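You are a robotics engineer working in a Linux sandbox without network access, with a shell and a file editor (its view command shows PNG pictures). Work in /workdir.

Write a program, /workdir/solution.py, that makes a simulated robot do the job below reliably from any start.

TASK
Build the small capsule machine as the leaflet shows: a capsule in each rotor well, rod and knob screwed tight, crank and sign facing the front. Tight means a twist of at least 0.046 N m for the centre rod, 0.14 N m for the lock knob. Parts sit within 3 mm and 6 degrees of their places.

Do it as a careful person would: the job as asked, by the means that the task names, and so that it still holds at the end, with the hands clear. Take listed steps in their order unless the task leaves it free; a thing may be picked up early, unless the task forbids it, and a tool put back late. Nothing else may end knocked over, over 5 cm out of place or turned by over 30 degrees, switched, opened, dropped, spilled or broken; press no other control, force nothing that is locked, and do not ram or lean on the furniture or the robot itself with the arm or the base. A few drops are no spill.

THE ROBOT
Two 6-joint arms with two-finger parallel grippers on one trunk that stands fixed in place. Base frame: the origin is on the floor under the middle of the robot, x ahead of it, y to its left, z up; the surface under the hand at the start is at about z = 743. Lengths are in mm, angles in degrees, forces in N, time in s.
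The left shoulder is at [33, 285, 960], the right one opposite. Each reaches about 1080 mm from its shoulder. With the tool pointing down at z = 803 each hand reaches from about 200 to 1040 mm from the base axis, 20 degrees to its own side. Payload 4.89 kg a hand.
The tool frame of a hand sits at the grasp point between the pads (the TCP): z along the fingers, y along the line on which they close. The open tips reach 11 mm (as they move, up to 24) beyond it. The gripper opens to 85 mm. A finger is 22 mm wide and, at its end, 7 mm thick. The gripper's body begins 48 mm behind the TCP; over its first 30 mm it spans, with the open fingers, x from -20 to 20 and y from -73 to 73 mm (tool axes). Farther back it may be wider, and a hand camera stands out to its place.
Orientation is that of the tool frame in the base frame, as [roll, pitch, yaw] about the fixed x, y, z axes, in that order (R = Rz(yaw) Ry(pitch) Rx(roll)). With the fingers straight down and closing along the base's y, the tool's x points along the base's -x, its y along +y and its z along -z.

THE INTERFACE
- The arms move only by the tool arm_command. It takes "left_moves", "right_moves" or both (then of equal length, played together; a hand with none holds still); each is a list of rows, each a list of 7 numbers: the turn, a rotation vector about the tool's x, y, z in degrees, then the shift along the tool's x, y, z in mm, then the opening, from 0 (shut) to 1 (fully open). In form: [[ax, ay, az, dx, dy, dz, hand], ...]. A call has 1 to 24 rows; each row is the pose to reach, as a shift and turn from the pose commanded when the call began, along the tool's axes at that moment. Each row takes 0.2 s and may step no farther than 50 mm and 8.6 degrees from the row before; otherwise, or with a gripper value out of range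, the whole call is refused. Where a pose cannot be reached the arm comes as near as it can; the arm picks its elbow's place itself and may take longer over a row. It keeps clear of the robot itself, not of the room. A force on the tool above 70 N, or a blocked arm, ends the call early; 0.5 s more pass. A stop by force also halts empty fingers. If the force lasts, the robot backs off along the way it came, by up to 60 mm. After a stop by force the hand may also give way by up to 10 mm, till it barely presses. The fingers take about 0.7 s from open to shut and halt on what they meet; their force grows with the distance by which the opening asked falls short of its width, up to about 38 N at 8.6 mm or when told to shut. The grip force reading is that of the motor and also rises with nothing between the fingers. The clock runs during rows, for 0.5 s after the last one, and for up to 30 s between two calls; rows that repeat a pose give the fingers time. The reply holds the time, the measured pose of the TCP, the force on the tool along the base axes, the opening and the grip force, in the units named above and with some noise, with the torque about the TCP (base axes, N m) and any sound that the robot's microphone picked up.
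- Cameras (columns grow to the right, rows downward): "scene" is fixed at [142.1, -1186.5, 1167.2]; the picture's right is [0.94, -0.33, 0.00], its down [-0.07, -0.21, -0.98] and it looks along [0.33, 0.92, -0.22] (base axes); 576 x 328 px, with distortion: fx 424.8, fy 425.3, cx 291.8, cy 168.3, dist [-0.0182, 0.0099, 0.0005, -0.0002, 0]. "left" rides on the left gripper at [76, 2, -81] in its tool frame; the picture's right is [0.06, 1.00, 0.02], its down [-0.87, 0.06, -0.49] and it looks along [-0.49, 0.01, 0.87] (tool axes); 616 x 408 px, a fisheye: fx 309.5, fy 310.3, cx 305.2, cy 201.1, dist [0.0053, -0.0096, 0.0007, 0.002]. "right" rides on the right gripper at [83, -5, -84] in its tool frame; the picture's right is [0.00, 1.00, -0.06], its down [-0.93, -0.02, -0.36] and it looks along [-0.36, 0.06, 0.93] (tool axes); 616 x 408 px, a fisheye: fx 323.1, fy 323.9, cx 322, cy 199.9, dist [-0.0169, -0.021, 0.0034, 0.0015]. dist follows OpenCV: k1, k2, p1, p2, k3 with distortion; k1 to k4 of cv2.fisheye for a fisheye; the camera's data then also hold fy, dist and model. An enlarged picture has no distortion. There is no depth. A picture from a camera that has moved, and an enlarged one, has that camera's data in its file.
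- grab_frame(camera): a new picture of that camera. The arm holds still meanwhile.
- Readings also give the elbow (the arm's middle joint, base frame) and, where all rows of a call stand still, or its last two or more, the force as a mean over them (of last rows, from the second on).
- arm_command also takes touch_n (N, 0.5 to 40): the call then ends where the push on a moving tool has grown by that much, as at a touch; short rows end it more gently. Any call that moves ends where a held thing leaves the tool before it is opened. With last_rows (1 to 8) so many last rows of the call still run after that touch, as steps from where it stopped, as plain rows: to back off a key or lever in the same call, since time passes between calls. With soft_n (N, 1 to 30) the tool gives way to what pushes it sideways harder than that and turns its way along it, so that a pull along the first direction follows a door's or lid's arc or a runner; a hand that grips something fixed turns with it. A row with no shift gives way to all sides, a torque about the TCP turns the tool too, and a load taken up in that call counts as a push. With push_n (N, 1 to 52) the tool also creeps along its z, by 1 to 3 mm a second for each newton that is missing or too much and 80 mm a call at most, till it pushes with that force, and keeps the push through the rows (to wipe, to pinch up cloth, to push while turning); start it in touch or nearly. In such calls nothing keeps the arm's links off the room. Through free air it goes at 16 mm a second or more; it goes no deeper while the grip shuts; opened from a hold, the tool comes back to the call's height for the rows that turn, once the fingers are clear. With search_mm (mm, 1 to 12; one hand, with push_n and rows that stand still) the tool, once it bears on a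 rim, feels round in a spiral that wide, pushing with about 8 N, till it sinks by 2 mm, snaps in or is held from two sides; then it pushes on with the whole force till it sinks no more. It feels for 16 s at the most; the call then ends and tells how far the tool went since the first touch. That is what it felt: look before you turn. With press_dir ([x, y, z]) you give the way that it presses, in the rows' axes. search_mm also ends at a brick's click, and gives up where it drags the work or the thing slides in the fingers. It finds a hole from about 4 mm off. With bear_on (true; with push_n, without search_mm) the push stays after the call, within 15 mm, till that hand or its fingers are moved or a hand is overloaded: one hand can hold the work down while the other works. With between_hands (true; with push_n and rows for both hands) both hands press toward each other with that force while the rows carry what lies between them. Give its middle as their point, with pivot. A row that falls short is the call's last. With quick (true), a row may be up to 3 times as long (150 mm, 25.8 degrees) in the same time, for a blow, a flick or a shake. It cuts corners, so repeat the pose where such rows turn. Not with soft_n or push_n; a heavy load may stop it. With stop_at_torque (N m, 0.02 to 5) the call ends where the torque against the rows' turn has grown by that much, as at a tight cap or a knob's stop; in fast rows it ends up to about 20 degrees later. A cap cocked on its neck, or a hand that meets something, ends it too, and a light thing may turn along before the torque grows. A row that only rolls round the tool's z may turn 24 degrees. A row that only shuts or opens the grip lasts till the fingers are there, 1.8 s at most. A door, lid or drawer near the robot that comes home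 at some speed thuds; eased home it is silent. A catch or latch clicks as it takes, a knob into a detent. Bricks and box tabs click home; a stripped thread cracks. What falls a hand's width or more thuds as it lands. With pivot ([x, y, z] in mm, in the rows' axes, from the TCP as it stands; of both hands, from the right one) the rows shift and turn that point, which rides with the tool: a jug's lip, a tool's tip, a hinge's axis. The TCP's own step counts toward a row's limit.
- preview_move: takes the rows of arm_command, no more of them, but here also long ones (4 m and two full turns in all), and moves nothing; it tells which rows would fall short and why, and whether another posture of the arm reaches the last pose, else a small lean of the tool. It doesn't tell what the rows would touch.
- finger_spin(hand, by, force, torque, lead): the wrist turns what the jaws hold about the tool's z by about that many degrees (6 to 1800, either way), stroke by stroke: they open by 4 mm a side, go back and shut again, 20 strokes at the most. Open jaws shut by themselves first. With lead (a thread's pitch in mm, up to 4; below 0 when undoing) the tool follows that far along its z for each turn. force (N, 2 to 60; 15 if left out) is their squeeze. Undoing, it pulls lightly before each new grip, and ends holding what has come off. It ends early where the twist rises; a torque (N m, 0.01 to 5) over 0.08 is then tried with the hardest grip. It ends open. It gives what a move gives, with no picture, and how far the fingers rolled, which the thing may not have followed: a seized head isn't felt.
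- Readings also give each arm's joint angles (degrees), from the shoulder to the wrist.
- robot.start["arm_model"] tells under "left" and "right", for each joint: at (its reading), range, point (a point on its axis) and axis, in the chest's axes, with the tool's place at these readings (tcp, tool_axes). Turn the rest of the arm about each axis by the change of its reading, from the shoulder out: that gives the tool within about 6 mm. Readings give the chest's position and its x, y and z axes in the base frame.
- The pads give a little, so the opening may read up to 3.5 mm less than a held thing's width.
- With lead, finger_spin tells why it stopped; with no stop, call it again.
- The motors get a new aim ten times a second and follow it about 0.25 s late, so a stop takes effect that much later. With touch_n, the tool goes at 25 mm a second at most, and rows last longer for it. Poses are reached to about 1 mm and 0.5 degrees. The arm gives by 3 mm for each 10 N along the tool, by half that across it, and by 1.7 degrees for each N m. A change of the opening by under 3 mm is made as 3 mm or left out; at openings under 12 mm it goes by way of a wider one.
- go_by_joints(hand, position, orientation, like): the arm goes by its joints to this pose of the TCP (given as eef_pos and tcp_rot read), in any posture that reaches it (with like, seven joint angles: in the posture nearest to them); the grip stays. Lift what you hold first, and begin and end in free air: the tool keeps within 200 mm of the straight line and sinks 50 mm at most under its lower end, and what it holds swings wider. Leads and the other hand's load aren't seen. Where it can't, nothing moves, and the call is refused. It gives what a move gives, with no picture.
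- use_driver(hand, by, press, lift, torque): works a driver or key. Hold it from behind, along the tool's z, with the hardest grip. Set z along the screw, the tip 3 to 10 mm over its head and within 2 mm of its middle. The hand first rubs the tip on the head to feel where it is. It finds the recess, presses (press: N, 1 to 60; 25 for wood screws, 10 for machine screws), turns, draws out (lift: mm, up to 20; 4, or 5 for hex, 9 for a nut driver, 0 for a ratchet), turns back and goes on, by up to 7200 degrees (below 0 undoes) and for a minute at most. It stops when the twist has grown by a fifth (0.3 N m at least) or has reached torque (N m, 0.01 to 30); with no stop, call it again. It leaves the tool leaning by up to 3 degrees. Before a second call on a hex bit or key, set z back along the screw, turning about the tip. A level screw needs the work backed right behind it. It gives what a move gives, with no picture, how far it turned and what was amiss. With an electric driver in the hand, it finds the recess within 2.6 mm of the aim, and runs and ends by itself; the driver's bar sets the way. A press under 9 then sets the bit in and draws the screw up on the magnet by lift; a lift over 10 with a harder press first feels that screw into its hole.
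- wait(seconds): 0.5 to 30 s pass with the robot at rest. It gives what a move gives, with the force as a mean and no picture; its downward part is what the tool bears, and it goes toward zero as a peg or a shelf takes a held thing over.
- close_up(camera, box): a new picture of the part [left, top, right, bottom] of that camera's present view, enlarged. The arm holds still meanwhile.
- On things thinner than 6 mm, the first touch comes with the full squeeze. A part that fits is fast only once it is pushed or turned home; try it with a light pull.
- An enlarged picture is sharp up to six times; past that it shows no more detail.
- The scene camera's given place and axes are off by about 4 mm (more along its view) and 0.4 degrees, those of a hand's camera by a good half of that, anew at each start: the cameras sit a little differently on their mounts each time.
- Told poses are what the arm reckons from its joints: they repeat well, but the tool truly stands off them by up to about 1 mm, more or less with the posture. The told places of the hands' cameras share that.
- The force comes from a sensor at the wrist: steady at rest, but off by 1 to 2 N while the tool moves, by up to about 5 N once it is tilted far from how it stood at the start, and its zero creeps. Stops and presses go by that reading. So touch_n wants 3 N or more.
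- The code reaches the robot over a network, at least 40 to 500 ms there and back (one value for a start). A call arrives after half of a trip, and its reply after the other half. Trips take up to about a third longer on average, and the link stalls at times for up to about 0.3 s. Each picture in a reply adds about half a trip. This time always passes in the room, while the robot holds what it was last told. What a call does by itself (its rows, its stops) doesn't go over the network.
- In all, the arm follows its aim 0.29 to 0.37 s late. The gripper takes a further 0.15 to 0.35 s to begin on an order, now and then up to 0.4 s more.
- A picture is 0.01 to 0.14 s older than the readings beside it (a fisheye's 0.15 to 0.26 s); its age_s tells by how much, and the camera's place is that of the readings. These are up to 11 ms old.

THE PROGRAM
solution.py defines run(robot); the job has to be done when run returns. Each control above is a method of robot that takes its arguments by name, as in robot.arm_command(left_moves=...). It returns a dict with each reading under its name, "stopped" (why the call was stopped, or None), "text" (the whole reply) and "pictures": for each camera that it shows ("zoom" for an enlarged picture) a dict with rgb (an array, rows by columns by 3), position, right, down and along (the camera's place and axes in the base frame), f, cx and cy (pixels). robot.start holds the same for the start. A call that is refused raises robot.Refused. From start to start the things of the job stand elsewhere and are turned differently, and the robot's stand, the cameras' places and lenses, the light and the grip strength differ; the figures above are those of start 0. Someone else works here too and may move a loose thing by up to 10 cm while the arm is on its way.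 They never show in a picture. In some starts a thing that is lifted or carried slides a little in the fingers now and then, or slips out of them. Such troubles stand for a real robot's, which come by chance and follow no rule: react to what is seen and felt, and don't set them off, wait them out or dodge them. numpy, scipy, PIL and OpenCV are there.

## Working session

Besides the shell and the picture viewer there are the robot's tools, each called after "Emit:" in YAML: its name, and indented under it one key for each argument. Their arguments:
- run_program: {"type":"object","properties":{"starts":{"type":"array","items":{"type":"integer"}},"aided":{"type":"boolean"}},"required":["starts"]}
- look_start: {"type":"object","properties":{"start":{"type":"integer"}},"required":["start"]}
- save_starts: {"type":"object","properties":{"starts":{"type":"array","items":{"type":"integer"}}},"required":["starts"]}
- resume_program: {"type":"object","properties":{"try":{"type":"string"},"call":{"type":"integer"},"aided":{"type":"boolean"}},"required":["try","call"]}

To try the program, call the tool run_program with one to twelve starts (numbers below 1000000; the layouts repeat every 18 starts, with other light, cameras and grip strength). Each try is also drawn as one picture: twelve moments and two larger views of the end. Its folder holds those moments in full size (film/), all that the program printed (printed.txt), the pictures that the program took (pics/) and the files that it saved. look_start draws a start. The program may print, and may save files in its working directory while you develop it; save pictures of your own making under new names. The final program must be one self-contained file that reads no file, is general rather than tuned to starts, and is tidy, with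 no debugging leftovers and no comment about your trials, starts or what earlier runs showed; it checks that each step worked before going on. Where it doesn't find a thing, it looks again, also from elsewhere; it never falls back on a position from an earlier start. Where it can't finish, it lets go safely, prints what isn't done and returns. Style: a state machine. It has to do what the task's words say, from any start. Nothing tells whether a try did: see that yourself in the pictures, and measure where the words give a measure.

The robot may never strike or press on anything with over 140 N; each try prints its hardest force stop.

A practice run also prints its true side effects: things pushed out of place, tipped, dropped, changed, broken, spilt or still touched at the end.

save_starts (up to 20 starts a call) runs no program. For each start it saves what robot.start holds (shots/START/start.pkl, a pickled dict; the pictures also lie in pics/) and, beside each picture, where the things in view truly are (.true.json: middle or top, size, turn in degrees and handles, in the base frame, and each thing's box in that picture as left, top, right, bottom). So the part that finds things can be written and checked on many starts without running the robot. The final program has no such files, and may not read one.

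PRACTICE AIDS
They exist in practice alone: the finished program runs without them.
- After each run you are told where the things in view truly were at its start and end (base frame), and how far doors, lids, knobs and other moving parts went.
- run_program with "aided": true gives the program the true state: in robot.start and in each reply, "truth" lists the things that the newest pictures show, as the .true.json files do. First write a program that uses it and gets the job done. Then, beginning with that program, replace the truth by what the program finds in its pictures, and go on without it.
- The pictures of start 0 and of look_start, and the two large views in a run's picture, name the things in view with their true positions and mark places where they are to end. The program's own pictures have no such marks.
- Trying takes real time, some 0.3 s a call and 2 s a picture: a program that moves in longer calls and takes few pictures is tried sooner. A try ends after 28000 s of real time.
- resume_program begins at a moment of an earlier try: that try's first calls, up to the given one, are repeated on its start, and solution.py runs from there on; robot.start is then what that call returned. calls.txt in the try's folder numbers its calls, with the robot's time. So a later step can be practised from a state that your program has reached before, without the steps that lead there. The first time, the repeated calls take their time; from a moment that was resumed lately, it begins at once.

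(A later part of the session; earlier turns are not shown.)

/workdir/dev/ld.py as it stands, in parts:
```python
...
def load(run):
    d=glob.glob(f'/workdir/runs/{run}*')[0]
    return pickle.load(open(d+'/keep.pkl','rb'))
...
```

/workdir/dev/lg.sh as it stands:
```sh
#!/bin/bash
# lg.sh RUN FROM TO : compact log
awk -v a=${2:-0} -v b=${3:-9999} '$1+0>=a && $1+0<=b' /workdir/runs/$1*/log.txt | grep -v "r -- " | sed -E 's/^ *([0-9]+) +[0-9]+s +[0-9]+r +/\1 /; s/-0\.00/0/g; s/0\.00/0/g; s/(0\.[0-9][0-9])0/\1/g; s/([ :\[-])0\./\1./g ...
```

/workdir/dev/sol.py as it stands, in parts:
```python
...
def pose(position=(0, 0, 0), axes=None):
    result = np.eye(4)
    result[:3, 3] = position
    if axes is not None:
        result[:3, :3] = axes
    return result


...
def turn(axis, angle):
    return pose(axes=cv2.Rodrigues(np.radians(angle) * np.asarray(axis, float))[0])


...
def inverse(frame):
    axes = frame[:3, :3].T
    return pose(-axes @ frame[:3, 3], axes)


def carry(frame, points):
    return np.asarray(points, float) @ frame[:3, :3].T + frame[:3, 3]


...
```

Emit:
run_program:
  starts: [54,56,59,61]

```text
start 54: the program ran to its end; ended at 1419 s after 431 calls; force stops 0; side effects: none; picture: runs/013_start54/film.png
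truly, at the start (base frame, mm): machine housing middle [626.0, -64.0, 796.0], turned -172.0 degrees; prize scoop middle [486.0, 14.0, 754.0], turned -174.0 degrees; coin plate middle [579.0, -164.0, 752.0], turned -23.0 degrees; capsule rotor middle [488.0, 135.0, 757.0], turned 47.0 degrees; mini capsule middle [701.0, 225.0, 764.0], turned -170.0 degrees; mini capsule middle [701.0, 190.0, 764.0], turned 7.0 degrees; mini capsule middle [700.0, 155.0, 764.0], turned 157.0 degrees; mini capsule middle [700.0, 119.0, 764.0], turned -67.0 degrees; rotor guard middle [490.0, 325.0, 753.0], turned 116.0 degrees; capsule hopper middle [740.0, -195.0, 783.0], turned -71.0 degrees; hopper cover middle [633.0, -345.0, 754.0], turned 165.0 degrees; header sign middle [431.0, -257.0, 770.0], turned 61.0 degrees; centre rod middle [700.0, 84.0, 791.0], turned -56.0 degrees; lock knob middle [515.0, 243.0, 753.0], turned 104.0 degrees; slotted holder middle [450.0, -223.0, 751.0], turned -119.0 degrees; capsule holder middle [701.0, 160.0, 751.0], turned -91.0 degrees
truly, at the end (base frame, mm): machine housing middle [617.0, -75.0, 796.0], turned 137.0 degrees; prize scoop middle [642.0, -47.0, 759.0], turned 138.0 degrees; coin plate middle [658.0, -30.0, 801.0], turned 137.0 degrees; capsule rotor middle [614.0, -77.0, 836.0], turned -43.0 degrees; mini capsule middle [594.0, -57.0, 835.0], turned 129.0 degrees; mini capsule middle [635.0, -96.0, 835.0], turned 14.0 degrees; mini capsule middle [594.0, -98.0, 835.0], turned 147.0 degrees; mini capsule middle [634.0, -56.0, 835.0], turned -13.0 degrees; rotor guard middle [614.0, -77.0, 859.0], turned 79.0 degrees; capsule hopper middle [614.0, -77.0, 861.0], turned -43.0 degrees; hopper cover middle [614.0, -77.0,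 905.0], turned -43.0 degrees; header sign middle [507.0, -128.0, 745.0], turned -28.0 degrees; lock knob middle [614.0, -77.0, 925.0], turned -2.0 degrees; slotted holder middle [450.0, -223.0, 751.0], turned -119.0 degrees
sign: it slipped out of the fingers
sign: no hand can bring it to its seat
sign: no hand can bring it to its seat
sign: no hand can bring it to its seat
sign: no hand can bring it to its seat
sign: no hand can bring it to its seat
sign: no hand can bring it to its seat
Not done: sign

start 56: the program ran to its end; ended at 1128 s after 355 calls; force stops 0; side effects: none; picture: runs/013_start56/film.png
truly, at the start (base frame, mm): machine housing middle [699.0, -69.0, 786.0], turned 119.0 degrees; prize scoop middle [529.0, 369.0, 744.0], turned -126.0 degrees; coin plate middle [531.0, -19.0, 741.0], turned 39.0 degrees; capsule rotor middle [543.0, 107.0, 747.0], turned -34.0 degrees; mini capsule middle [748.0, 295.0, 746.0], turned -61.0 degrees; mini capsule middle [829.0, 196.0, 754.0], turned -64.0 degrees; mini capsule middle [814.0, 163.0, 754.0], turned 123.0 degrees; mini capsule middle [800.0, 130.0, 754.0], turned 75.0 degrees; rotor guard middle [439.0, -125.0, 742.0], turned 125.0 degrees; capsule hopper middle [636.0, -218.0, 773.0], turned 147.0 degrees; hopper cover middle [488.0, -438.0, 743.0], turned 29.0 degrees; header sign middle [401.0, -297.0, 760.0], turned 82.0 degrees; centre rod middle [786.0, 97.0, 781.0], turned -158.0 degrees; lock knob middle [652.0, 343.0, 743.0], turned 131.0 degrees; capsule holder middle [817.0, 168.0, 740.0], turned -113.0 degrees; slotted holder middle [406.0, -258.0, 740.0], turned -98.0 degrees
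truly, at the end (base frame, mm): machine housing middle [680.0, -41.0, 786.0], turned -180.0 degrees; prize scoop middle [680.0, -5.0, 749.0], turned -180.0 degrees; coin plate middle [681.0, 21.0, 791.0], turned -180.0 degrees; capsule rotor middle [680.0, -45.0, 827.0], turned 2.0 degrees; mini capsule middle [681.0, -74.0, 826.0], turned -97.0 degrees; mini capsule middle [710.0, -43.0, 826.0], turned 13.0 degrees; mini capsule middle [651.0, -45.0, 826.0], turned 84.0 degrees; mini capsule middle [679.0, -16.0, 826.0], turned 23.0 degrees; rotor guard middle [681.0, -44.0, 851.0], turned 125.0 degrees; capsule hopper middle [681.0, -45.0, 853.0], turned -180.0 degrees; hopper cover middle [681.0, -44.0, 898.0], turned -90.0 degrees; header sign middle [720.0, -45.0, 921.0], turned -90.0 degrees; centre rod middle [681.0, -45.0, 875.0], turned 157.0 degrees; lock knob middle [681.0, -45.0, 918.0], turned -5.0 degrees; slotted holder middle [406.0, -258.0, 740.0], turned -98.0 degrees
rotor: the fingers missed the rotor
The machine is built.

start 59: the program ran to its end; ended at 1080 s after 382 calls; force stops 0; side effects: none; picture: runs/013_start59/film.png
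truly, at the start (base frame, mm): machine housing middle [686.0, -163.0, 797.0], turned -68.0 degrees; prize scoop middle [708.0, 127.0, 753.0], turned 102.0 degrees; coin plate middle [790.0, -510.0, 751.0], turned -24.0 degrees; capsule rotor middle [477.0, -600.0, 756.0], turned -69.0 degrees; mini capsule middle [825.0, 125.0, 764.0], turned -140.0 degrees; mini capsule middle [812.0, 90.0, 764.0], turned 112.0 degrees; mini capsule middle [798.0, 55.0, 764.0], turned -144.0 degrees; mini capsule middle [784.0, 21.0, 764.0], turned -144.0 degrees; rotor guard middle [501.0, -144.0, 752.0], turned -162.0 degrees; capsule hopper middle [622.0, -342.0, 783.0], turned -170.0 degrees; hopper cover middle [511.0, 2.0, 753.0], turned -80.0 degrees; header sign middle [459.0, -358.0, 770.0], turned 127.0 degrees; centre rod middle [770.0, -14.0, 792.0], turned -39.0 degrees; lock knob middle [749.0, 230.0, 752.0], turned -90.0 degrees; slotted holder middle [435.0, -325.0, 750.0], turned -53.0 degrees; capsule holder middle [800.0, 61.0, 750.0], turned -112.0 degrees
truly, at the end (base frame, mm): machine housing middle [685.0, -165.0, 797.0], turned -68.0 degrees; prize scoop middle [650.0, -179.0, 758.0], turned 112.0 degrees; coin plate middle [626.0, -189.0, 802.0], turned -68.0 degrees; capsule rotor middle [689.0, -164.0, 840.0], turned 23.0 degrees; mini capsule middle [717.0, -152.0, 839.0], turned -125.0 degrees; mini capsule middle [677.0, -136.0, 839.0], turned 114.0 degrees; mini capsule middle [662.0, -175.0, 839.0], turned -162.0 degrees; mini capsule middle [702.0, -192.0, 839.0], turned -168.0 degrees; rotor guard middle [689.0, -163.0, 865.0], turned -166.0 degrees; capsule hopper middle [689.0, -164.0, 867.0], turned -158.0 degrees; hopper cover middle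 [689.0, -164.0, 914.0], turned 22.0 degrees; header sign middle [673.0, -126.0, 937.0], turned 23.0 degrees; centre rod middle [689.0, -164.0, 890.0], turned -25.0 degrees; lock knob middle [689.0, -164.0, 935.0], turned 177.0 degrees; slotted holder middle [435.0, -325.0, 750.0], turned -53.0 degrees
capsule: it does not go in
The machine is built.

start 61: the program ran to its end; ended at 1000 s after 351 calls; force stops 0; side effects: none; picture: runs/013_start61/film.png
truly, at the start (base frame, mm): machine housing middle [579.0, -63.0, 790.0], turned -10.0 degrees; prize scoop middle [506.0, 289.0, 749.0], turned 109.0 degrees; coin plate middle [414.0, -367.0, 747.0], turned 98.0 degrees; capsule rotor middle [476.0, 64.0, 752.0], turned -134.0 degrees; mini capsule middle [686.0, 196.0, 759.0], turned -67.0 degrees; mini capsule middle [691.0, 161.0, 759.0], turned -9.0 degrees; mini capsule middle [695.0, 126.0, 759.0], turned 134.0 degrees; mini capsule middle [700.0, 91.0, 759.0], turned -124.0 degrees; rotor guard middle [408.0, -100.0, 747.0], turned 26.0 degrees; capsule hopper middle [743.0, -164.0, 777.0], turned -90.0 degrees; hopper cover middle [623.0, -438.0, 748.0], turned -45.0 degrees; header sign middle [476.0, -266.0, 765.0], turned 97.0 degrees; centre rod middle [704.0, 56.0, 785.0], turned -13.0 degrees; lock knob middle [632.0, 244.0, 748.0], turned -105.0 degrees; capsule holder middle [695.0, 131.0, 745.0], turned -83.0 degrees; slotted holder middle [471.0, -227.0, 745.0], turned -83.0 degrees
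truly, at the end (base frame, mm): machine housing middle [575.0, -53.0, 790.0], turned -14.0 degrees; prize scoop middle [566.0, -88.0, 754.0], turned 166.0 degrees; coin plate middle [560.0, -112.0, 795.0], turned -14.0 degrees; capsule rotor middle [576.0, -49.0, 831.0], turned -104.0 degrees; mini capsule middle [549.0, -42.0, 830.0], turned -38.0 degrees; mini capsule middle [604.0, -56.0, 830.0], turned -3.0 degrees; mini capsule middle [584.0, -22.0, 830.0], turned 86.0 degrees; mini capsule middle [569.0, -77.0, 830.0], turned -141.0 degrees; rotor guard middle [576.0, -49.0, 854.0], turned 15.0 degrees; capsule hopper middle [576.0, -50.0, 856.0], turned -104.0 degrees; hopper cover middle [576.0, -50.0, 900.0], turned -14.0 degrees; header sign middle [585.0, -12.0, 922.0], turned -15.0 degrees; centre rod middle [576.0, -50.0, 877.0], turned 9.0 degrees; lock knob middle [576.0, -50.0, 920.0], turned 160.0 degrees; slotted holder middle [471.0, -227.0, 745.0], turned -83.0 degrees
scoop: it slipped out of the fingers
capsule: the capsule is not where it was
The machine is built.
```

```bash
cd /workdir; dev/lg.sh 013_start54 0 9999 170 | grep -v "twist\|  > arm" | head -150
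```

```text
18 leaflet .58 [1030 685.00 620]
18 housing .553 ([623.83 -68.58 743.08] -172.0 .929)
32 locks (0.858 .872 .91 .886 .806 .889)
32 calib .872 .925 [626.40 -67.24 743.06] ([-1.40 -1.01 -1.28 -.23 .10 .15] [-.01 .76 1.18 -.16 .12 -.01]) -172.1
32 find cover ()
32 find cover (0.68 .21)
32 find rotor ()
32 find rotor (0.56 .12)
32 find scoop ()
32 find scoop (0.53 .32)
32 find guard ()
32 find guard (0.50 .07)
32 find capsule holder ()
32 find capsule holder (0.59 .48)
32 find sign holder ()
32 find sign holder (0.52 .40)
32 find capsule (0.51 .49 .46 .41 .07 .06)
32 find knob ()
32 find knob (0.55 .18)
32 find hopper ()
32 find hopper (0.39 .16 .15)
32 find plate ()
32 find plate (0.51 .25 .21)
32 find sign (0.38 .16)
32 find rod (0.28 .11)
32 things leaflet:878,205,141/-91 cover:633,-346,10/165 rotor:488,134,14/-43 scoop:486,14,11/-174 guard:490,324,10/14 capsule_holder:701,159,7/89 sign_holder:449,-223,8/-
32 awkward 0
32 plan plate right seat 2.0 69.8 [0 0 18.50]
38 hover .562 .925 [-.14 .93 -1.06 0 .21 .16]
41 grip 51.6 51.8 [.04 -.28 -.44] [-3.00 1.20 1.00]
46 machine (0.902 .882) .886 [.25 .23 -.02 -.02] [-.11 -.55 -.56]
46 in hand .694 .516 [.12 .20 .16 -.37 -.28 -.07] ()
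49 machine (0.874 .885) .881 [.01 -.03 .09 .03] [-.19 -.43 -.39]
49 in hand .691 .484 [.06 -.12 .09 .13 -.08 .06] ()
50 insert -.158 [.20 -.03 -.16] [.10 0 .60]
54 machine (0.912 .893) .907 [-.10 -.10 .19 -.05] [-.21 -.38 -.50]
54 SEATED plate .578 .518 [-.26 -.24 .03 .25 -.01 .06]
54 plan scoop left seat 2.0 69.8 [0 -9.40 1.20]
58 hover .616 .935 [-.15 .03 -.47 0 0 -.06]
61 grip 51.6 51.8 [-.16 -.56 -.41] [.20 .70 .90]
65 machine (0.845 .841) .849 [-.21 -1.31 .09 0] [1.89 1.46 -.81]
65 in hand .686 .633 [-.23 -.67 -5.60 -5.64 -.07 -.07] ()
68 machine (0.892 .845) .851 [.03 -.93 -.09 -.13] [1.60 .90 -.88]
68 in hand .761 .616 [-.19 .95 .29 .77 -.13 -.22] ()
69 insert .184 [-.20 -.18 .24] [0 .90 .70]
73 > arm_command (stopped in row 17 (left hand): touch)
73 push 1.137
76 machine (0.765 .855) .847 [.18 4.87 -.38 -.34] [1.38 .12 -1.08]
76 SEATED scoop .916 .63 [.86 -.78 -.48 .72 -.10 -.02]
76 plan rotor left seat 00 42.0 [0 0 0]
79 hover .61 .978 [-.52 .59 -.86 0 0 -.26]
82 grip 24.0 24.0 [-.33 .37 .33] [0 .50 .60]
86 machine (0.888 .828) .841 [-.38 -.33 -.61 .12] [1.08 .51 -1.42]
86 in hand .909 .583 [-.34 .21 -.02 -.02 -.09 .30] ()
89 machine (0.914 .796) .855 [.20 0 -.52 .01] [.79 .48 -1.34]
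89 in hand .923 .608 [-.07 -.09 .38 -.04 -.07 -.06] ()
90 insert .328 [-.06 .21 .33] [.40 .20 .30]
94 machine (0.839 .889) .857 [-.17 -.10 -.23 .02] [1.11 .62 -1.20]
94 SEATED rotor .972 .639 [-.12 .18 -.07 -.05 .06 -.10]
94 plan rod right seat 00 29.1 [0 0 4.62]
97 hover .433 .765 [.01 .07 .14 0 0 3.03]
100 grip 11.3 11.1 [.46 .08 -.33] [0 .40 .50]
104 machine (0.867 .883) .87 [-.08 .05 .18 -.04] [-.28 .44 -.76]
104 in hand .727 .441 [.03 -.27 .26 -.44 -.18 0] ()
107 machine (0.875 .88) .876 [.36 .01 -.02 -.01] [-.59 .32 -.96]
107 in hand .682 .427 [-.12 .33 -.11 .05 .06 0] ()
108 > arm_command (stopped in row 6 (right hand): touch)
108 insert 2.0 [.29 .29 2.01] [-1.40 .80 .20]
109 > arm_command (the right tool went since the first touch: [1.0, 3.4, -.1])
109 search 2.0 [3.79 -.26 2.01 -.11 -.19 .63] [-4.20 -.40 9.00]
112 machine (0.863 .896) .879 [3.49 -1.67 .20 -3.01] [-.86 .44 -.62]
112 in hand .704 .425 [-.03 .13 .18 .72 -.20 -.01] ()
115 machine (0.87 .893) .88 [-.01 -.06 .03 0] [-.86 .63 -.65]
115 in hand .717 .409 [.18 .24 0 .13 -.13 0] ()
116 insert 2.2 [-.06 -.18 2.23] [.20 -.60 4.70]
117 > arm_command (the right tool went since the first touch: [-1.1, -1.1, .5])
117 search 2.2 [-.85 -.40 2.24 -.50 -.56 3.04] [5.20 3.00 8.60]
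120 machine (0.871 .872) .87 [3.86 3.44 .15 .90] [-.49 .60 -.67]
120 in hand .715 .42 [.37 -.22 .30 -.07 -.28 0] ()
123 machine (0.863 .881) .861 [.01 .28 .11 .01] [-.53 .44 -.64]
123 in hand .751 .399 [-.27 -.20 .19 .02 .09 0] ()
124 > arm_command (stopped in row 6 (right hand): touch)
124 insert 2.0 [-.04 .08 2.04] [.40 0 1.90]
125 > arm_command (the right tool went since the first touch: [1.2, -1.4, -.1])
125 search 2.0 [-.87 -1.68 2.05 .22 -.51 -.76] [1.00 -1.40 5.90]
128 machine (0.434 .91) .832 [1.01 .36 8.67 8.76] [-.71 .71 -.76]
128 in hand .747 .392 [-.31 -.07 -.08 -.68 .41 0] ()
131 machine (0.332 .919) .623 [-.20 .51 6.47 7.00] [-.66 .57 -11.49]
131 in hand .678 .375 [-.13 .17 .05 -.03 .14 0] ()
132 insert .497 [0 -.30 .50] [.10 -.10 -5.00]
133 > finger_spin (fingers rolled: 1070.0 strokes: 7)
134 > finger_spin (fingers rolled: 900.0 strokes: 6)
150 machine (0.954 .784) .84 [3.33 .32 .13 26.79] [-.84 .96 -.45]
150 SEATED rod .769 .399 [.30 -.06 -.06 -.18 -.28 0]
150 plan capsule left seat 00 43.9 [0 0 3.70]
153 hover .628 1.000 [.92 .92 -.18 0 0 -.08]
156 grip 25.7 25.9 [-.28 .90 -.31] [-.90 .30 .60]
160 machine (0.748 .895) .826 [-.14 -.06 -.34 .01] [.02 .28 -.74]
160 in hand .738 .491 [-.30 .89 1.17 .02 -.02 0] ([.16 .07 -.08])
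163 machine (0.753 .881) .819 [.14 -.07 -.49 .02] [-.20 .23 -.87]
163 in hand .781 .527 [-.06 -.15 -.31 -.16 -.14 0] ([.15 .07 -.05])
164 insert -.279 [.58 -.06 -.28] [-.10 .20 2.40]
168 machine (0.781 .889) .812 [-.16 .32 -.45 .02] [.41 .21 -.87]
168 SEATED capsule .961 .649 [-.92 -.72 -.02 0 0 0]
168 plan capsule left seat 00 43.9 [0 0 3.70]
171 hover .597 1.000 [.77 1.45 -.35 0 0 5.13]
174 grip 25.7 25.9 [-.16 .70 -.19] [-.60 .70 .70]
178 machine (0.891 .819) .846 [-.04 -.04 -.75 0] [.29 -.06 -.78]
178 in hand .889 .335 [-.60 -1.12 .48 -.10 .06 .01] ([-.32 -.01 .04])
181 machine (0.90 .805) .839 [.11 -.19 -.81 .03] [.03 -.03 -.74]
181 in hand .512 .325 [-1.01 -1.44 -2.74 -1.05 1.01 0] ([-.31 -.03 .02])
182 insert -.256 [-.32 -.11 -.26] [-.80 .70 .20]
186 machine (0.871 .801) .79 [.06 .50 -.65 -.03] [.55 -.41 -.76]
186 SEATED capsule .945 .569 [.44 1.10 .07 0 0 0]
186 plan capsule left seat 00 43.9 [0 0 5.70]
190 hover .613 1.000 [.74 -.70 -.23 0 0 3.03]
193 grip 25.7 25.9 [-.11 -.70 -.20] [-1.00 .40 .50]
197 machine (0.888 .911) .895 [.61 -.87 -.43 .06] [-.46 -.25 -.35]
197 in hand .726 .494 [.09 .81 .30 -.11 -.18 -.01] ([-.24 .07 .01])
200 machine (0.883 .889) .888 [-.04 .19 -.32 .02] [-.25 -.18 -.46]
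200 in hand .797 .475 [.40 -1.01 .31 -2.45 -2.42 .03] ([-.23 .10 0])
201 insert .366 [.19 -.18 .37] [-.70 .50 .30]
205 machine (0.818 .861) .829 [-.40 .15 -.15 -.01] [.07 .35 -.39]
205 SEATED capsule .974 .595 [.04 -.23 -.16 0 0 0]
205 plan capsule left seat 00 43.9 [0 0 5.70]
208 hover .636 1.000 [.57 -1.52 -.19 0 0 1.03]
211 grip 25.7 25.9 [.14 -.03 -.62] [-.90 -.10 .60]
215 machine (0.89 .89) .874 [.04 -.36 -.63 -.04] [-.12 .31 -.81]
215 in hand .773 .444 [.51 .30 .64 .05 -.04 0] ([-.31 0 .03])
218 machine (0.897 .874) .873 [.31 -.10 -.69 .03] [-.37 .13 -.84]
218 in hand .821 .484 [-.08 .71 -.26 .08 .01 0] ([-.31 .01 .01])
219 insert -.183 [.57 -.20 -.18] [-.70 .30 .50]
223 machine (0.865 .863) .841 [-.63 .39 -.53 -.01] [.29 .50 -.79]
223 SEATED capsule .898 .536 [.47 -.14 -.04 0 0 0]
223 plan guard left seat 00 38.3 [0 0 2.77]
226 hover .596 .936 [-.31 1.07 .13 0 0 -3.34]
229 grip 19.7 20.3 [.58 -.01 0] [-.60 .40 1.10]
233 machine (0.766 .954) .833 [.34 .06 -.47 .01] [.52 .01 -1.18]
233 in hand .70 .515 [-.14 .36 -1.09 -.05 .04 0] ()
236 machine (0.751 .942) .816 [.04 .06 -.25 -.01] [.54 .02 -1.00]
236 in hand .679 .524 [-.10 -.07 .34 .29 -.22 0] ()
238 insert -.95 [-.39 -.18 -.95] [-1.20 .40 .50]
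242 machine (0.713 .932) .803 [-.36 .32 -.26 0] [.75 -.13 -.84]
242 SEATED guard .766 .513 [.02 -.27 -.30 .39 -.19 0]
242 plan hopper right seat 00 20.8 [0 0 0]
245 hover .522 .897 [-.60 .68 -.49 0 0 .12]
248 grip 2.9 2.8 [-.08 -.51 -.04] [-.50 -.40 1.10]
252 machine (0.777 .689) .732 [.42 -.37 .20 -.09] [-.79 .60 -.71]
252 in hand .832 .437 [.32 -.36 -.02 .22 .03 -.10] ()
255 machine (0.703 .679) .651 [.28 -.38 .36 .10] [-1.34 .75 -.42]
```

View /workdir/runs/013_start54/film.png

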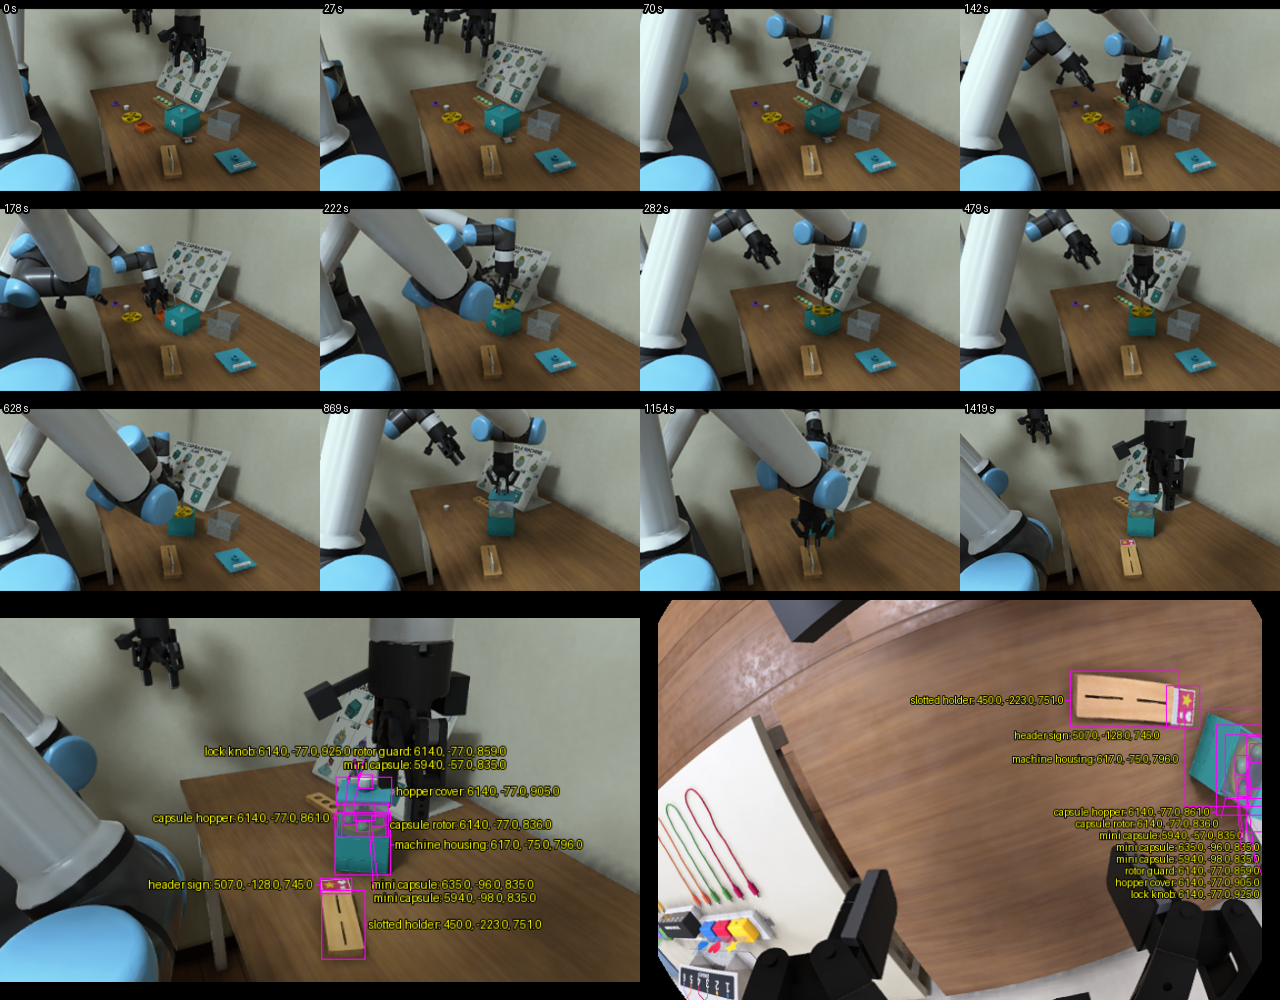

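```bash
cd /workdir; dev/lg.sh 013_start54 133 150 100 | grep twist | cut -d' ' -f1,3- | tr '\n' ';'; echo; dev/lg.sh 013_start54 256 345 150 | grep -v "find \|machine (" | cut -c1-110 | awk '/twist/{printf "%s ",$3; next}{print}' | head -50
```

```text
135 finger_spin (fingers rolled: 666.0 strokes: 6 stopped: the twist at the wrist rose to the torq;139 .04 [-3.60 -1.90 14.90] [615.10 -76.70 918.60];140 .01 [-3.90 -1.60 15.20] [615.20 -76.70 918.40];141 .13 [-3.30 -2.50 14.90] [615.50 -76.70 918.30];142 .10 [-3.30 -2.60 13.80] [615.70 -76.70 917.90];143 .12 [-3.40 -2.40 14.80] [615.60 -76.90 917.40];144 .10 [-1.40 -3.10 14.40] [615.50 -76.70 917.00];145 .14 [-4.00 -1.60 15.40] [615.50 -76.40 916.60];146 .18 [-3.50 -1.50 13.20] [615.50 -76.40 916.30];
256 > arm_command (stopped in row 5 (right hand): touch)
256 insert 5.3 [.38 -.71 5.26] [.10 .60 1.50]
257 > arm_command (the right tool went since the first touch: [.4, .3, -5.1] stopped in row 2 (right hand): it
257 search .059 [.56 .66 .06 .02 .02 .21] [-.70 .20 .50]
261 SEATED hopper .765 .407 [.50 .48 -.22 -.04 -.05 .32]
261 plan cover right seat 00 42.0 [0 0 0]
265 hover .311 .851 [-.43 -.89 -.17 0 0 -.01]
268 grip 24.0 24.0 [-.41 -.62 -.20] [-1.30 .30 3.10]
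273 in hand .902 .712 [.28 .54 -.11 0 -.31 -.05] ([.47 .19 .19])
276 in hand .896 .72 [-.24 .05 .25 -.04 -.01 -.02] ([.50 .17 .17])
277 > arm_command (stopped in row 8 (right hand): touch)
277 insert 16.6 [.17 .06 16.59] [-.10 .40 -.70]
278 > arm_command (the right tool went since the first touch: [-.1, 2.1, .0])
278 search .485 [-1.44 1.77 .49 -.04 -.22 -.70] [-2.70 -3.90 6.90]
282 SEATED cover .877 .747 [.25 .08 -.30 -.06 -.10 -.10]
282 plan knob left seat 00 45.3 [0 0 4.62]
285 hover .609 .824 [.22 1.36 -.83 0 0 3.39]
288 grip 26.4 27.3 [-.31 .72 .36] [-.70 .30 1.00]
292 in hand .726 .425 [1.23 -.03 -1.46 -.41 -1.16 .01] ()
295 in hand .681 .383 [-.94 .81 1.09 .92 .62 -.01] ()
296 > arm_command (stopped in row 6 (left hand): touch)
296 insert .011 [-.71 -.78 .01] [-1.60 -.60 .60]
297 > finger_spin (fingers rolled: 1060.0 strokes: 7)
298 > finger_spin (fingers rolled: 890.0 strokes: 6)
finger_spin .02 .08 .09 .07 .11 .14 .16 .17 .11 .15 .19 .19 .22 .27 .23 .30 .33 323 SEATED knob .657 .545 [-.46 .19 -1.47 .34 -.23 0]
323 plan sign right seat 00 20.8 [0 0 0]
328 hover .703 .695 [.06 .14 -.12 0 0 .25]
331 grip 2.9 2.8 [-.07 .01 0] [-.50 -.10 .80]
333 > arm_command (heard: thud stopped in row 16 (right hand): the held thing left the tool; the commanded pos
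333 TROUBLE it slipped out of the fingers
```

```bash
cd /workdir; for s in 56 59 61; do echo == $s; dev/lg.sh 013_start$s 0 999 130 | grep "TROUBLE\|insert\|search\|SEATED\|twist\|plan \|push \|better\|finger_spin" | awk '/twist/{printf "%s ",$3; next}{print}' | cut -c1-90 | grep -v "SEATED capsule\|plan capsule" ; done
```

```text
== 56
32 better 0 [679.94 -43.59] 179.0
32 plan housing right None 00 31.2 [0 0 0]
43 plan plate right seat 5.0 70.8 [0 0 22.87]
61 insert .075 [-.49 .18 .08] [1.40 1.00 -.90]
65 SEATED plate .577 .579 [.10 -.63 .11 -.39 .11 -.14]
65 plan scoop left seat 2.0 70.8 [0 -9.55 1.23]
79 insert .431 [-.08 -.43 -.23] [.10 .80 -.30]
83 push -.637
86 SEATED scoop .869 .634 [.03 -.87 -.58 .27 -.10 -.19]
86 plan rotor left seat 00 42.5 [0 0 0]
94 TROUBLE the fingers missed the rotor
110 plan rotor left seat 00 42.5 [0 0 0]
124 insert -.078 [.07 0 -.08] [.30 .50 -.20]
128 SEATED rotor .909 .621 [-.02 -.04 -.11 -.18 .05 0]
128 plan rod left seat 00 29.3 [0 0 4.72]
142 insert 1.565 [.08 -.36 1.56] [.30 2.80 3.10]
143 > finger_spin (fingers rolled: 1050.0 strokes: 7)
144 > finger_spin (fingers rolled: 900.0 strokes: 6)
finger_spin .05 .08 -.01 .10 .12 .12 .09 .13 .12 .11 .12 .16 .11 .15 165 SEATED rod .748 .
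179 insert -.633 [.60 -.45 -.63] [.20 .90 .50]
197 insert 1.298 [-.03 -.13 1.30] [-1.00 .60 4.90]
215 insert 5.7 [.02 -.06 5.71] [-1.20 1.10 -.10]
216 search -.177 [-1.03 3.33 -.18 .07 -.31 1.31] [3.00 4.00 7.30]
234 insert .098 [.04 .28 .10] [-.10 .70 .40]
238 plan guard right seat 00 38.8 [0 0 2.83]
253 insert -.153 [.37 .38 -.15] [-.10 -.40 .80]
257 SEATED guard .902 .511 [.37 .06 -.28 -.23 -.13 0]
257 plan hopper right seat 00 20.8 [0 0 0]
271 insert .186 [-.13 .31 .19] [-.10 -.40 .10]
275 SEATED hopper .795 .415 [-.22 .58 -.50 .09 .03 -.06]
275 plan cover right seat 00 42.5 [0 0 0]
290 insert -.235 [-.06 .15 -.24] [.10 -1.00 1.80]
294 SEATED cover .778 .713 [-.15 -.01 -.19 .07 -.10 .25]
294 plan knob left seat 00 45.8 [0 0 4.72]
309 insert .357 [.36 .16 .36] [-2.10 .50 .70]
312 > finger_spin (fingers rolled: 1050.0 strokes: 7)
313 > finger_spin (fingers rolled: 900.0 strokes: 6)
finger_spin .08 .10 .10 .16 .18 .11 .09 .20 .23 .19 .30 .34 332 SEATED knob .62 .564 [.66 
332 plan sign right seat 00 20.8 [0 0 0]
349 insert 1.312 [.44 .40 1.31] [0 -1.40 3.50]
353 SEATED sign .50 .597 [1.50 .87 .34 .49 -.19 -.79]
== 59
32 plan plate right seat 00 17.8 [0 0 19.50]
48 insert .052 [.07 .13 .05] [.40 -.60 0]
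52 SEATED plate .68 .51 [-.47 -.84 -.11 -.60 -.01 -.16]
52 plan scoop right seat 2.0 72.6 [0 -9.80 1.27]
66 insert .262 [.36 .26 -.89] [.20 .70 .10]
70 push -2.5
73 SEATED scoop .932 .624 [-.01 .62 -.20 -1.37 .01 -.22]
73 plan rotor right seat 00 43.4 [0 0 0]
87 insert .178 [.13 .25 .18] [.20 -.90 0]
91 SEATED rotor .971 .62 [.24 .23 .03 -.05 0 .12]
91 plan rod right seat 00 29.7 [0 0 4.88]
105 insert -.212 [-.57 .44 -.21] [-.70 -3.40 0]
108 > finger_spin (fingers rolled: 1050.0 strokes: 7)
finger_spin .03 .24 .28 119 SEATED rod .814 .439 [.06 .08 -.07 0 -.03 0]
133 insert 3.2 [.46 -.36 3.22] [.20 .10 .20]
134 search 3.2 [2.69 -3.00 3.22 -.22 -.19 -.67] [-2.00 2.30 6.90]
141 insert 3.4 [-.31 .27 3.36] [-.40 -.30 0]
142 search 3.4 [-1.96 -2.25 3.36 -.21 -.04 -.38] [3.50 1.50 6.20]
149 insert 3.1 [-.23 -.36 3.15] [.30 -.30 .10]
150 search 3.0 [-3.50 -1.28 3.05 -.19 -.14 -.66] [3.70 1.80 8.30]
157 insert 3.3 [-.13 -.30 3.26] [.10 -.40 0]
158 search 3.1 [2.10 -2.52 3.06 .11 .28 -.74] [-2.60 2.90 7.30]
159 TROUBLE it does not go in
194 insert .621 [.13 -.01 .62] [-.30 .20 .80]
212 insert -.158 [-.18 -.26 -.16] [-.40 -.40 -.30]
230 insert .498 [.32 -.41 .50] [-.20 -.40 -.40]
248 insert .226 [.24 .09 .23] [.40 -.70 .90]
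252 plan guard right seat 00 39.5 [0 0 2.93]
267 insert -.316 [.47 .36 -.32] [-.40 .80 1.00]
271 SEATED guard .887 .521 [.51 .04 -.02 -.33 .32 0]
271 plan hopper right seat 00 20.9 [0 0 0]
285 insert -.24 [-.62 -.21 -.24] [-.70 -.10 .80]
289 SEATED hopper .687 .429 [.08 -.44 -.23 -.17 .07 .19]
289 plan cover right seat 00 43.4 [0 0 0]
303 insert .101 [-.15 .17 .10] [-.30 -.20 -.50]
307 SEATED cover .826 .727 [-.22 -.24 -.27 .09 -.16 .21]
307 plan knob left None 00 46.8 [0 0 0]
318 plan knob right seat 00 46.8 [0 0 4.88]
332 insert -.428 [-.51 .27 -.43] [-1.20 -.50 -.80]
335 > finger_spin (fingers rolled: 870.0 strokes: 6)
finger_spin .04 .09 .07 .11 .12 .16 .08 .17 .09 .21 .24 .18 .26 .30 .25 .39 359 SEATED kno
359 plan sign right seat 00 20.9 [0 0 0]
376 insert -.265 [-.29 -.06 -.26] [0 -.20 .90]
380 SEATED sign .78 .543 [-.34 -.06 .09 -.26 .06 .39]
== 61
32 plan plate right seat 00 25.6 [0 0 18.92]
49 insert -.486 [.53 -.45 -.49] [-.50 .10 1.10]
53 SEATED plate .715 .537 [-1.25 -.12 .67 .33 .75 0]
53 plan scoop left seat 2.0 71.0 [0 -9.57 1.23]
61 TROUBLE it slipped out of the fingers
77 plan scoop left seat 2.0 71.0 [0 -9.57 1.23]
91 insert -.463 [-.12 -.46 -.51] [1.50 .10 0]
95 push 3.1
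98 SEATED scoop .35 .399 [-.50 1.49 .80 -.80 .50 -.54]
98 plan rotor left seat 00 42.6 [0 0 0]
113 insert .441 [.18 -.13 .44] [.30 -.90 .60]
117 SEATED rotor .869 .605 [-.08 -.15 .04 .02 -.05 .37]
117 plan rod right seat 00 29.4 [0 0 4.73]
131 insert .119 [-.54 -.25 .12] [-1.80 -1.20 1.10]
132 > finger_spin (fingers rolled: 1050.0 strokes: 7)
finger_spin .05 .36 .40 143 SEATED rod .711 .369 [.12 .33 -.54 .32 -.30 0]
157 insert -.154 [.56 .35 -.15] [1.10 -.20 .30]
165 TROUBLE the capsule is not where it was
195 insert .742 [-.06 .16 .74] [1.50 -.50 -.10]
213 insert .643 [-.18 .30 .64] [1.00 -.40 0]
231 insert -.014 [.66 .28 -.01] [.50 -.80 0]
235 plan guard right seat 00 38.8 [0 0 2.84]
250 insert .043 [-.10 -.04 .04] [-1.30 -.50 .70]
254 SEATED guard .745 .495 [-.01 .21 -.51 .01 -.02 0]
254 plan hopper right seat 00 20.8 [0 0 0]
268 insert .407 [.68 .03 .41] [-1.60 -.40 -.20]
272 SEATED hopper .675 .442 [.60 -.40 -.23 -.61 -.13 -.05]
272 plan cover right seat 00 42.6 [0 0 0]
286 insert .341 [.08 -.56 .34] [-1.10 0 2.60]
290 SEATED cover .716 .699 [-.34 .48 -.68 -.18 -.15 .31]
290 plan knob left seat 00 45.9 [0 0 4.73]
304 insert 3.0 [.29 .05 2.97] [1.20 -.50 -.70]
305 search -1.241 [-.69 1.77 -1.24 -.38 -.25 .82] [3.90 -5.20 8.00]
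306 > finger_spin (fingers rolled: 1060.0 strokes: 7)
finger_spin .06 .07 .08 .10 .13 .16 .19 .19 .24 .24 .27 .29 .27 .30 328 SEATED knob .503 .
328 plan sign right seat 00 20.8 [0 0 0]
345 insert .902 [-.32 .13 .90] [-1.50 .30 3.20]
349 SEATED sign .736 .722 [-.15 -.09 -.27 .06 -.07 -.31]
```

```bash
cd /workdir; ls shots/7 shots/7/pics start0/pics; python3 - <<'EOF'
import json,glob
for f in glob.glob('/workdir/shots/7/pics/*left*.true.json'):
    d=json.load(open(f))
    print(str(d)[:1800])
EOF
cd dev; python3 - <<'EOF'
from ld import *
K=load('009_start12')
for e in K[1:]:
    if e['tag'].startswith('check') and e['truth']:
        T={t['name']:t for t in e['truth']}
        if 'prize scoop' in T and 'machine housing' in T:
            H,S=T['machine housing'],T['prize scoop']; F=pose(H['centre'])@turn(Z,H['yaw']); print(e['tag'],carry(inverse(F),S['centre']),S['yaw']-H['yaw'],S['size'],H['size'])
EOF
```

```text
shots/7:
pics
start.pkl

shots/7/pics:
000_left.json
000_left.png
000_left.true.json
000_right.json
000_right.png
000_right.true.json
000_scene.json
000_scene.png
000_scene.true.json

start0/pics:
000_left.json
000_left.png
000_right.json
000_right.png
000_scene.json
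000_scene.png
{'time_s': 0.0, 'things': [{'name': 'machine housing', 'centre': [579.0, -63.0, 790.0], 'size': [107.0, 115.0, 105.0], 'yaw': -10.0, 'tilt': 0, 'foot_top_z': [738.0, 843.0], 'box': [96, 109, 192, 211]}, {'name': 'prize scoop', 'centre': [506.0, 289.0, 749.0], 'size': [52.0, 63.0, 22.0], 'yaw': 109.0, 'tilt': 0, 'foot_top_z': [738.0, 760.0], 'box': [360, 68, 412, 127]}, {'name': 'coin plate', 'centre': [420.0, -366.0, 747.0], 'size': [52.0, 20.0, 48.0], 'yaw': 98.0, 'tilt': 53, 'foot_top_z': [724.0, 769.0], 'box': [21, 74, 43, 108]}, {'name': 'capsule rotor', 'centre': [476.0, 64.0, 752.0], 'size': [91.0, 91.0, 28.0], 'yaw': -134.0, 'tilt': 0, 'foot_top_z': [738.0, 766.0], 'box': [185, 42, 256, 113]}, {'name': 'mini capsule', 'centre': [686.0, 196.0, 759.0], 'size': [26.0, 26.0, 26.0], 'yaw': -67.0, 'tilt': 0, 'foot_top_z': [746.0, 772.0], 'box': [309, 207, 325, 223]}, {'name': 'mini capsule', 'centre': [691.0, 161.0, 759.0], 'size': [26.0, 26.0, 26.0], 'yaw': -9.0, 'tilt': 0, 'foot_top_z': [746.0, 772.0], 'box': [286, 209, 302, 225]}, {'name': 'mini capsule', 'centre': [695.0, 126.0, 759.0], 'size': [26.0, 26.0, 26.0], 'yaw': 134.0, 'tilt': 0, 'foot_top_z': [746.0, 772.0], 'box': [264, 212, 281, 228]}, {'name': 'mini capsule', 'centre': [700.0, 91.0, 759.0], 'size': [26.0, 26.0, 26.0], 'yaw': -124.0, 'tilt': 0, 'foot_top_z': [746.0, 772.0], 'box': [243, 214, 259, 230]}, {'name': 'rotor guard', 'centre': [408.0, -100.0, 747.0], 'size': [44.0, 42.0, 19.0], 'yaw': 26.0, 'tilt': 0, 'foot_top_z': [738.0, 757.0], 'box': [108, 32, 140, 69]}, {'name': 'capsule hopper', 'centre': [743.0, -164.0, 777.0], 'size': [98.0, 98.0, 79.0], 'yaw': -90.0, 'tilt': 0, 'foot_top_z': [738.0, 817.0], 'box': [88, 210, 163, 283]}, {'name': 'hopper cover', 'centre': [623.0, -438.0, 748.0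], 'size':
check_plate [  42.81 -128.94  -44.  ] 199.0 [55.0, 67.0, 24.0] [114.0, 122.0, 111.0]
check_scoop [ -0.01 -38.05 -39.  ] 180.0 [55.0, 67.0, 24.0] [114.0, 122.0, 111.0]
check_rotor [ -0.01 -38.05 -39.  ] 180.0 [55.0, 67.0, 24.0] [114.0, 122.0, 111.0]
check_rod [  0.66 -38.2  -39.  ] 181.0 [55.0, 67.0, 24.0] [114.0, 122.0, 111.0]
check_capsule [  0.66 -38.2  -39.  ] 181.0 [55.0, 67.0, 24.0] [114.0, 122.0, 111.0]
check_capsule [  0.66 -38.2  -39.  ] 181.0 [55.0, 67.0, 24.0] [114.0, 122.0, 111.0]
check_capsule [  0.66 -38.2  -39.  ] 181.0 [55.0, 67.0, 24.0] [114.0, 122.0, 111.0]
check_capsule [  0.66 -38.2  -39.  ] 181.0 [55.0, 67.0, 24.0] [114.0, 122.0, 111.0]
check_guard [  0.66 -38.2  -39.  ] 181.0 [55.0, 67.0, 24.0] [114.0, 122.0, 111.0]
check_hopper [  0.66 -38.2  -39.  ] 181.0 [55.0, 67.0, 24.0] [114.0, 122.0, 111.0]
check_cover [ -1.   -38.31 -39.  ] 180.0 [55.0, 67.0, 24.0] [114.0, 122.0, 111.0]
check_knob [ -0.33 -38.33 -39.  ] 180.0 [55.0, 67.0, 24.0] [114.0, 122.0, 111.0]
check_sign [ -0.33 -38.33 -39.  ] 180.0 [55.0, 67.0, 24.0] [114.0, 122.0, 111.0]
```

```bash
cd /workdir; dev/lg.sh 013_start61 53 62 220; dev/lg.sh 013_start61 77 81 400 | grep "things\|hover";  dev/lg.sh 013_start61 161 182 500 | grep "things\|hover\|capsule ("; dev/lg.sh 013_start56 87 94 220; dev/lg.sh 013_start59 120 142 120; grep -n "" runs/013_start54/calls.txt | sed -n 330,334p | cut -c1-200; grep -n "" runs/013_start61/calls.txt | sed -n 58,62p | cut -c1-200
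```

```text
53 machine (0.804 .698) .733 [.73 .05 1.13 .75] [.29 1.91 -1.08]
53 SEATED plate .715 .537 [-1.25 -.12 .67 .33 .75 0]
53 plan scoop left seat 2.0 71.0 [0 -9.57 1.23]
56 hover .592 .909 [-1.07 .73 .78 0 0 -.74]
59 grip 52.0 53.0 [.02 .61 -.57] [.20 1.70 -.60]
61 > arm_command (stopped in row 4 (left hand): the held thing left the tool; the commanded pose is now the measured one)
61 TROUBLE it slipped out of the fingers
77 things leaflet:946,292,147/-125 cover:622,-438,15/-45 rotor:476,60,15/44 scoop:505,292,13/103 guard:406,-98,10/70 capsule_holder:694,128,11/97 sign_holder:470,-226,10/97 capsule:685,194,25/96 capsule:694,123,24/101 capsule:690,159,25/97 capsule:699,89,25/93 knob:632,242,9/-143 hopper:742,-163,43/-0 sign:475,-267,30/98 rod:702,55,51/83
80 hover .609 .901 [-1.64 2.36 .37 0 0 3.12]
165 hover .17 .667 [3.67 -2.87 -.39 0 0 3.11]
181 find capsule (0.39 .36 .31 .11 .07)
181 things leaflet:946,292,147/-125 cover:622,-439,15/-45 guard:407,-98,11/-89 capsule_holder:694,129,11/97 sign_holder:470,-226,10/97 capsule:690,159,25/97 capsule:694,123,25/119 capsule:698,90,25/96 knob:631,242,9/-2 hopper:742,-166,43/-0 sign:475,-266,30/97
89 hover .597 .945 [-1.75 .55 .30 0 0 1.21]
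92 grip 00 24.5 [.18 .05 -.30] [.10 .10 -.10]
94 TROUBLE the fingers missed the rotor
122 hover .61 1.000 [.92 1.92 .25 0 0 -.48]
125 grip 27.2 27.3 [.31 .64 -.23] [.20 -.30 -.70]
129 machine (0.849 .848) .84 [.82 -.42 -.67 -.09] [.20 .58 -1.72]
129 in hand .683 .492 [-2.18 1.69 2.91 2.96 2.98 .04] ([.38 -.17 -.03])
132 machine (0.834 .842) .816 [-.42 -.03 -1.00 -.02] [.05 1.30 -2.25]
132 in hand .803 .43 [.32 -.05 .37 -.77 -.77 -.01] ([.39 -.17 -.05])
133 > arm_command (stopped in row 9 (left hand): touch)
133 insert 3.2 [.46 -.36 3.22] [.20 .10 .20]
134 > arm_command (the left tool went since the first touch: [3.5, .3, .0])
134 search 3.2 [2.69 -3.00 3.22 -.22 -.19 -.67] [-2.00 2.30 6.90]
137 machine (0.83 .795) .805 [.09 .19 -.95 .02] [.33 1.07 -2.23]
137 in hand .645 .478 [.13 -.04 -.06 -.02 -.02 0] ([.26 -.04 1.06])
140 machine (0.803 .789) .79 [.29 -.07 -1.04 -.03] [.26 .80 -2.25]
140 in hand .787 .419 [-.21 -.06 .18 .03 .03 0] ([.26 -.03 1.04])
141 > arm_command (stopped in row 9 (left hand): touch)
141 insert 3.4 [-.31 .27 3.36] [-.40 -.30 0]
142 > arm_command (the left tool went since the first touch: [.9, -2.9, .1])
142 search 3.4 [-1.96 -2.25 3.36 -.21 -.04 -.38] [3.50 1.50 6.20]
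330:330 1159.4 s arm_command
331:331 1161.1 s arm_command
332:332 1162.9 s arm_command
333:333 1167.0 s arm_command
334:334 1171.7 s arm_command
58:58 146.2 s arm_command
59:59 148.3 s arm_command
60:60 149.8 s arm_command
61:61 152.4 s arm_command
62:62 156.6 s arm_command
```

```bash
cd /workdir; for s in 54 56 59 61; do dev/lg.sh 013_start$s 0 32 200 | grep "housing \|locks\|calib"; done; cd dev; python3 - <<'EOF'
import cv2,glob,numpy as np
ims=[cv2.imread(glob.glob(f'/workdir/runs/013_start{s}/o*check_scoop.jpg')[0]) for s in (59,54)]
cv2.imwrite('/workdir/pics/m.png',np.vstack(ims))
EOF
```

```text
18 housing .553 ([623.83 -68.58 743.08] -172.0 .929)
32 locks (0.858 .872 .91 .886 .806 .889)
32 calib .872 .925 [626.40 -67.24 743.06] ([-1.40 -1.01 -1.28 -.23 .10 .15] [-.01 .76 1.18 -.16 .12 -.01]) -172.1
18 housing .344 ([695.68 -70.48 739.45] 118.8 .941)
32 locks (0.865 .81 .79 .939 .812 .845)
32 calib .845 .944 [696.05 -71.10 732.87] ([-.35 -1.87 -.03 -.18 .19 -.25] [-.27 .70 .61 -.46 -.09 .11]) 119.0
32 plan housing right None 00 31.2 [0 0 0]
18 housing .502 ([688.99 -162.26 737.01] -67.5 .986)
32 locks (0.833 .862 .813 .899 .869 .905)
32 calib .861 .975 [689.87 -161.91 742.34] ([-.72 1.88 1.52 -.25 -.02 -.10] [-1.43 1.28 -1.78 -.03 -.01 .13]) -67.5
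18 housing .47 ([578.66 -62.29 745.64] -10.4 .932)
32 locks (0.727 .717 .747 .865 .742 .78)
32 calib .757 .946 [579.82 -59.51 735.25] ([1.04 .83 1.31 -.69 .04 -.14] [2.63 -3.88 1.53 -.34 -.02 -.02]) -10.5
```

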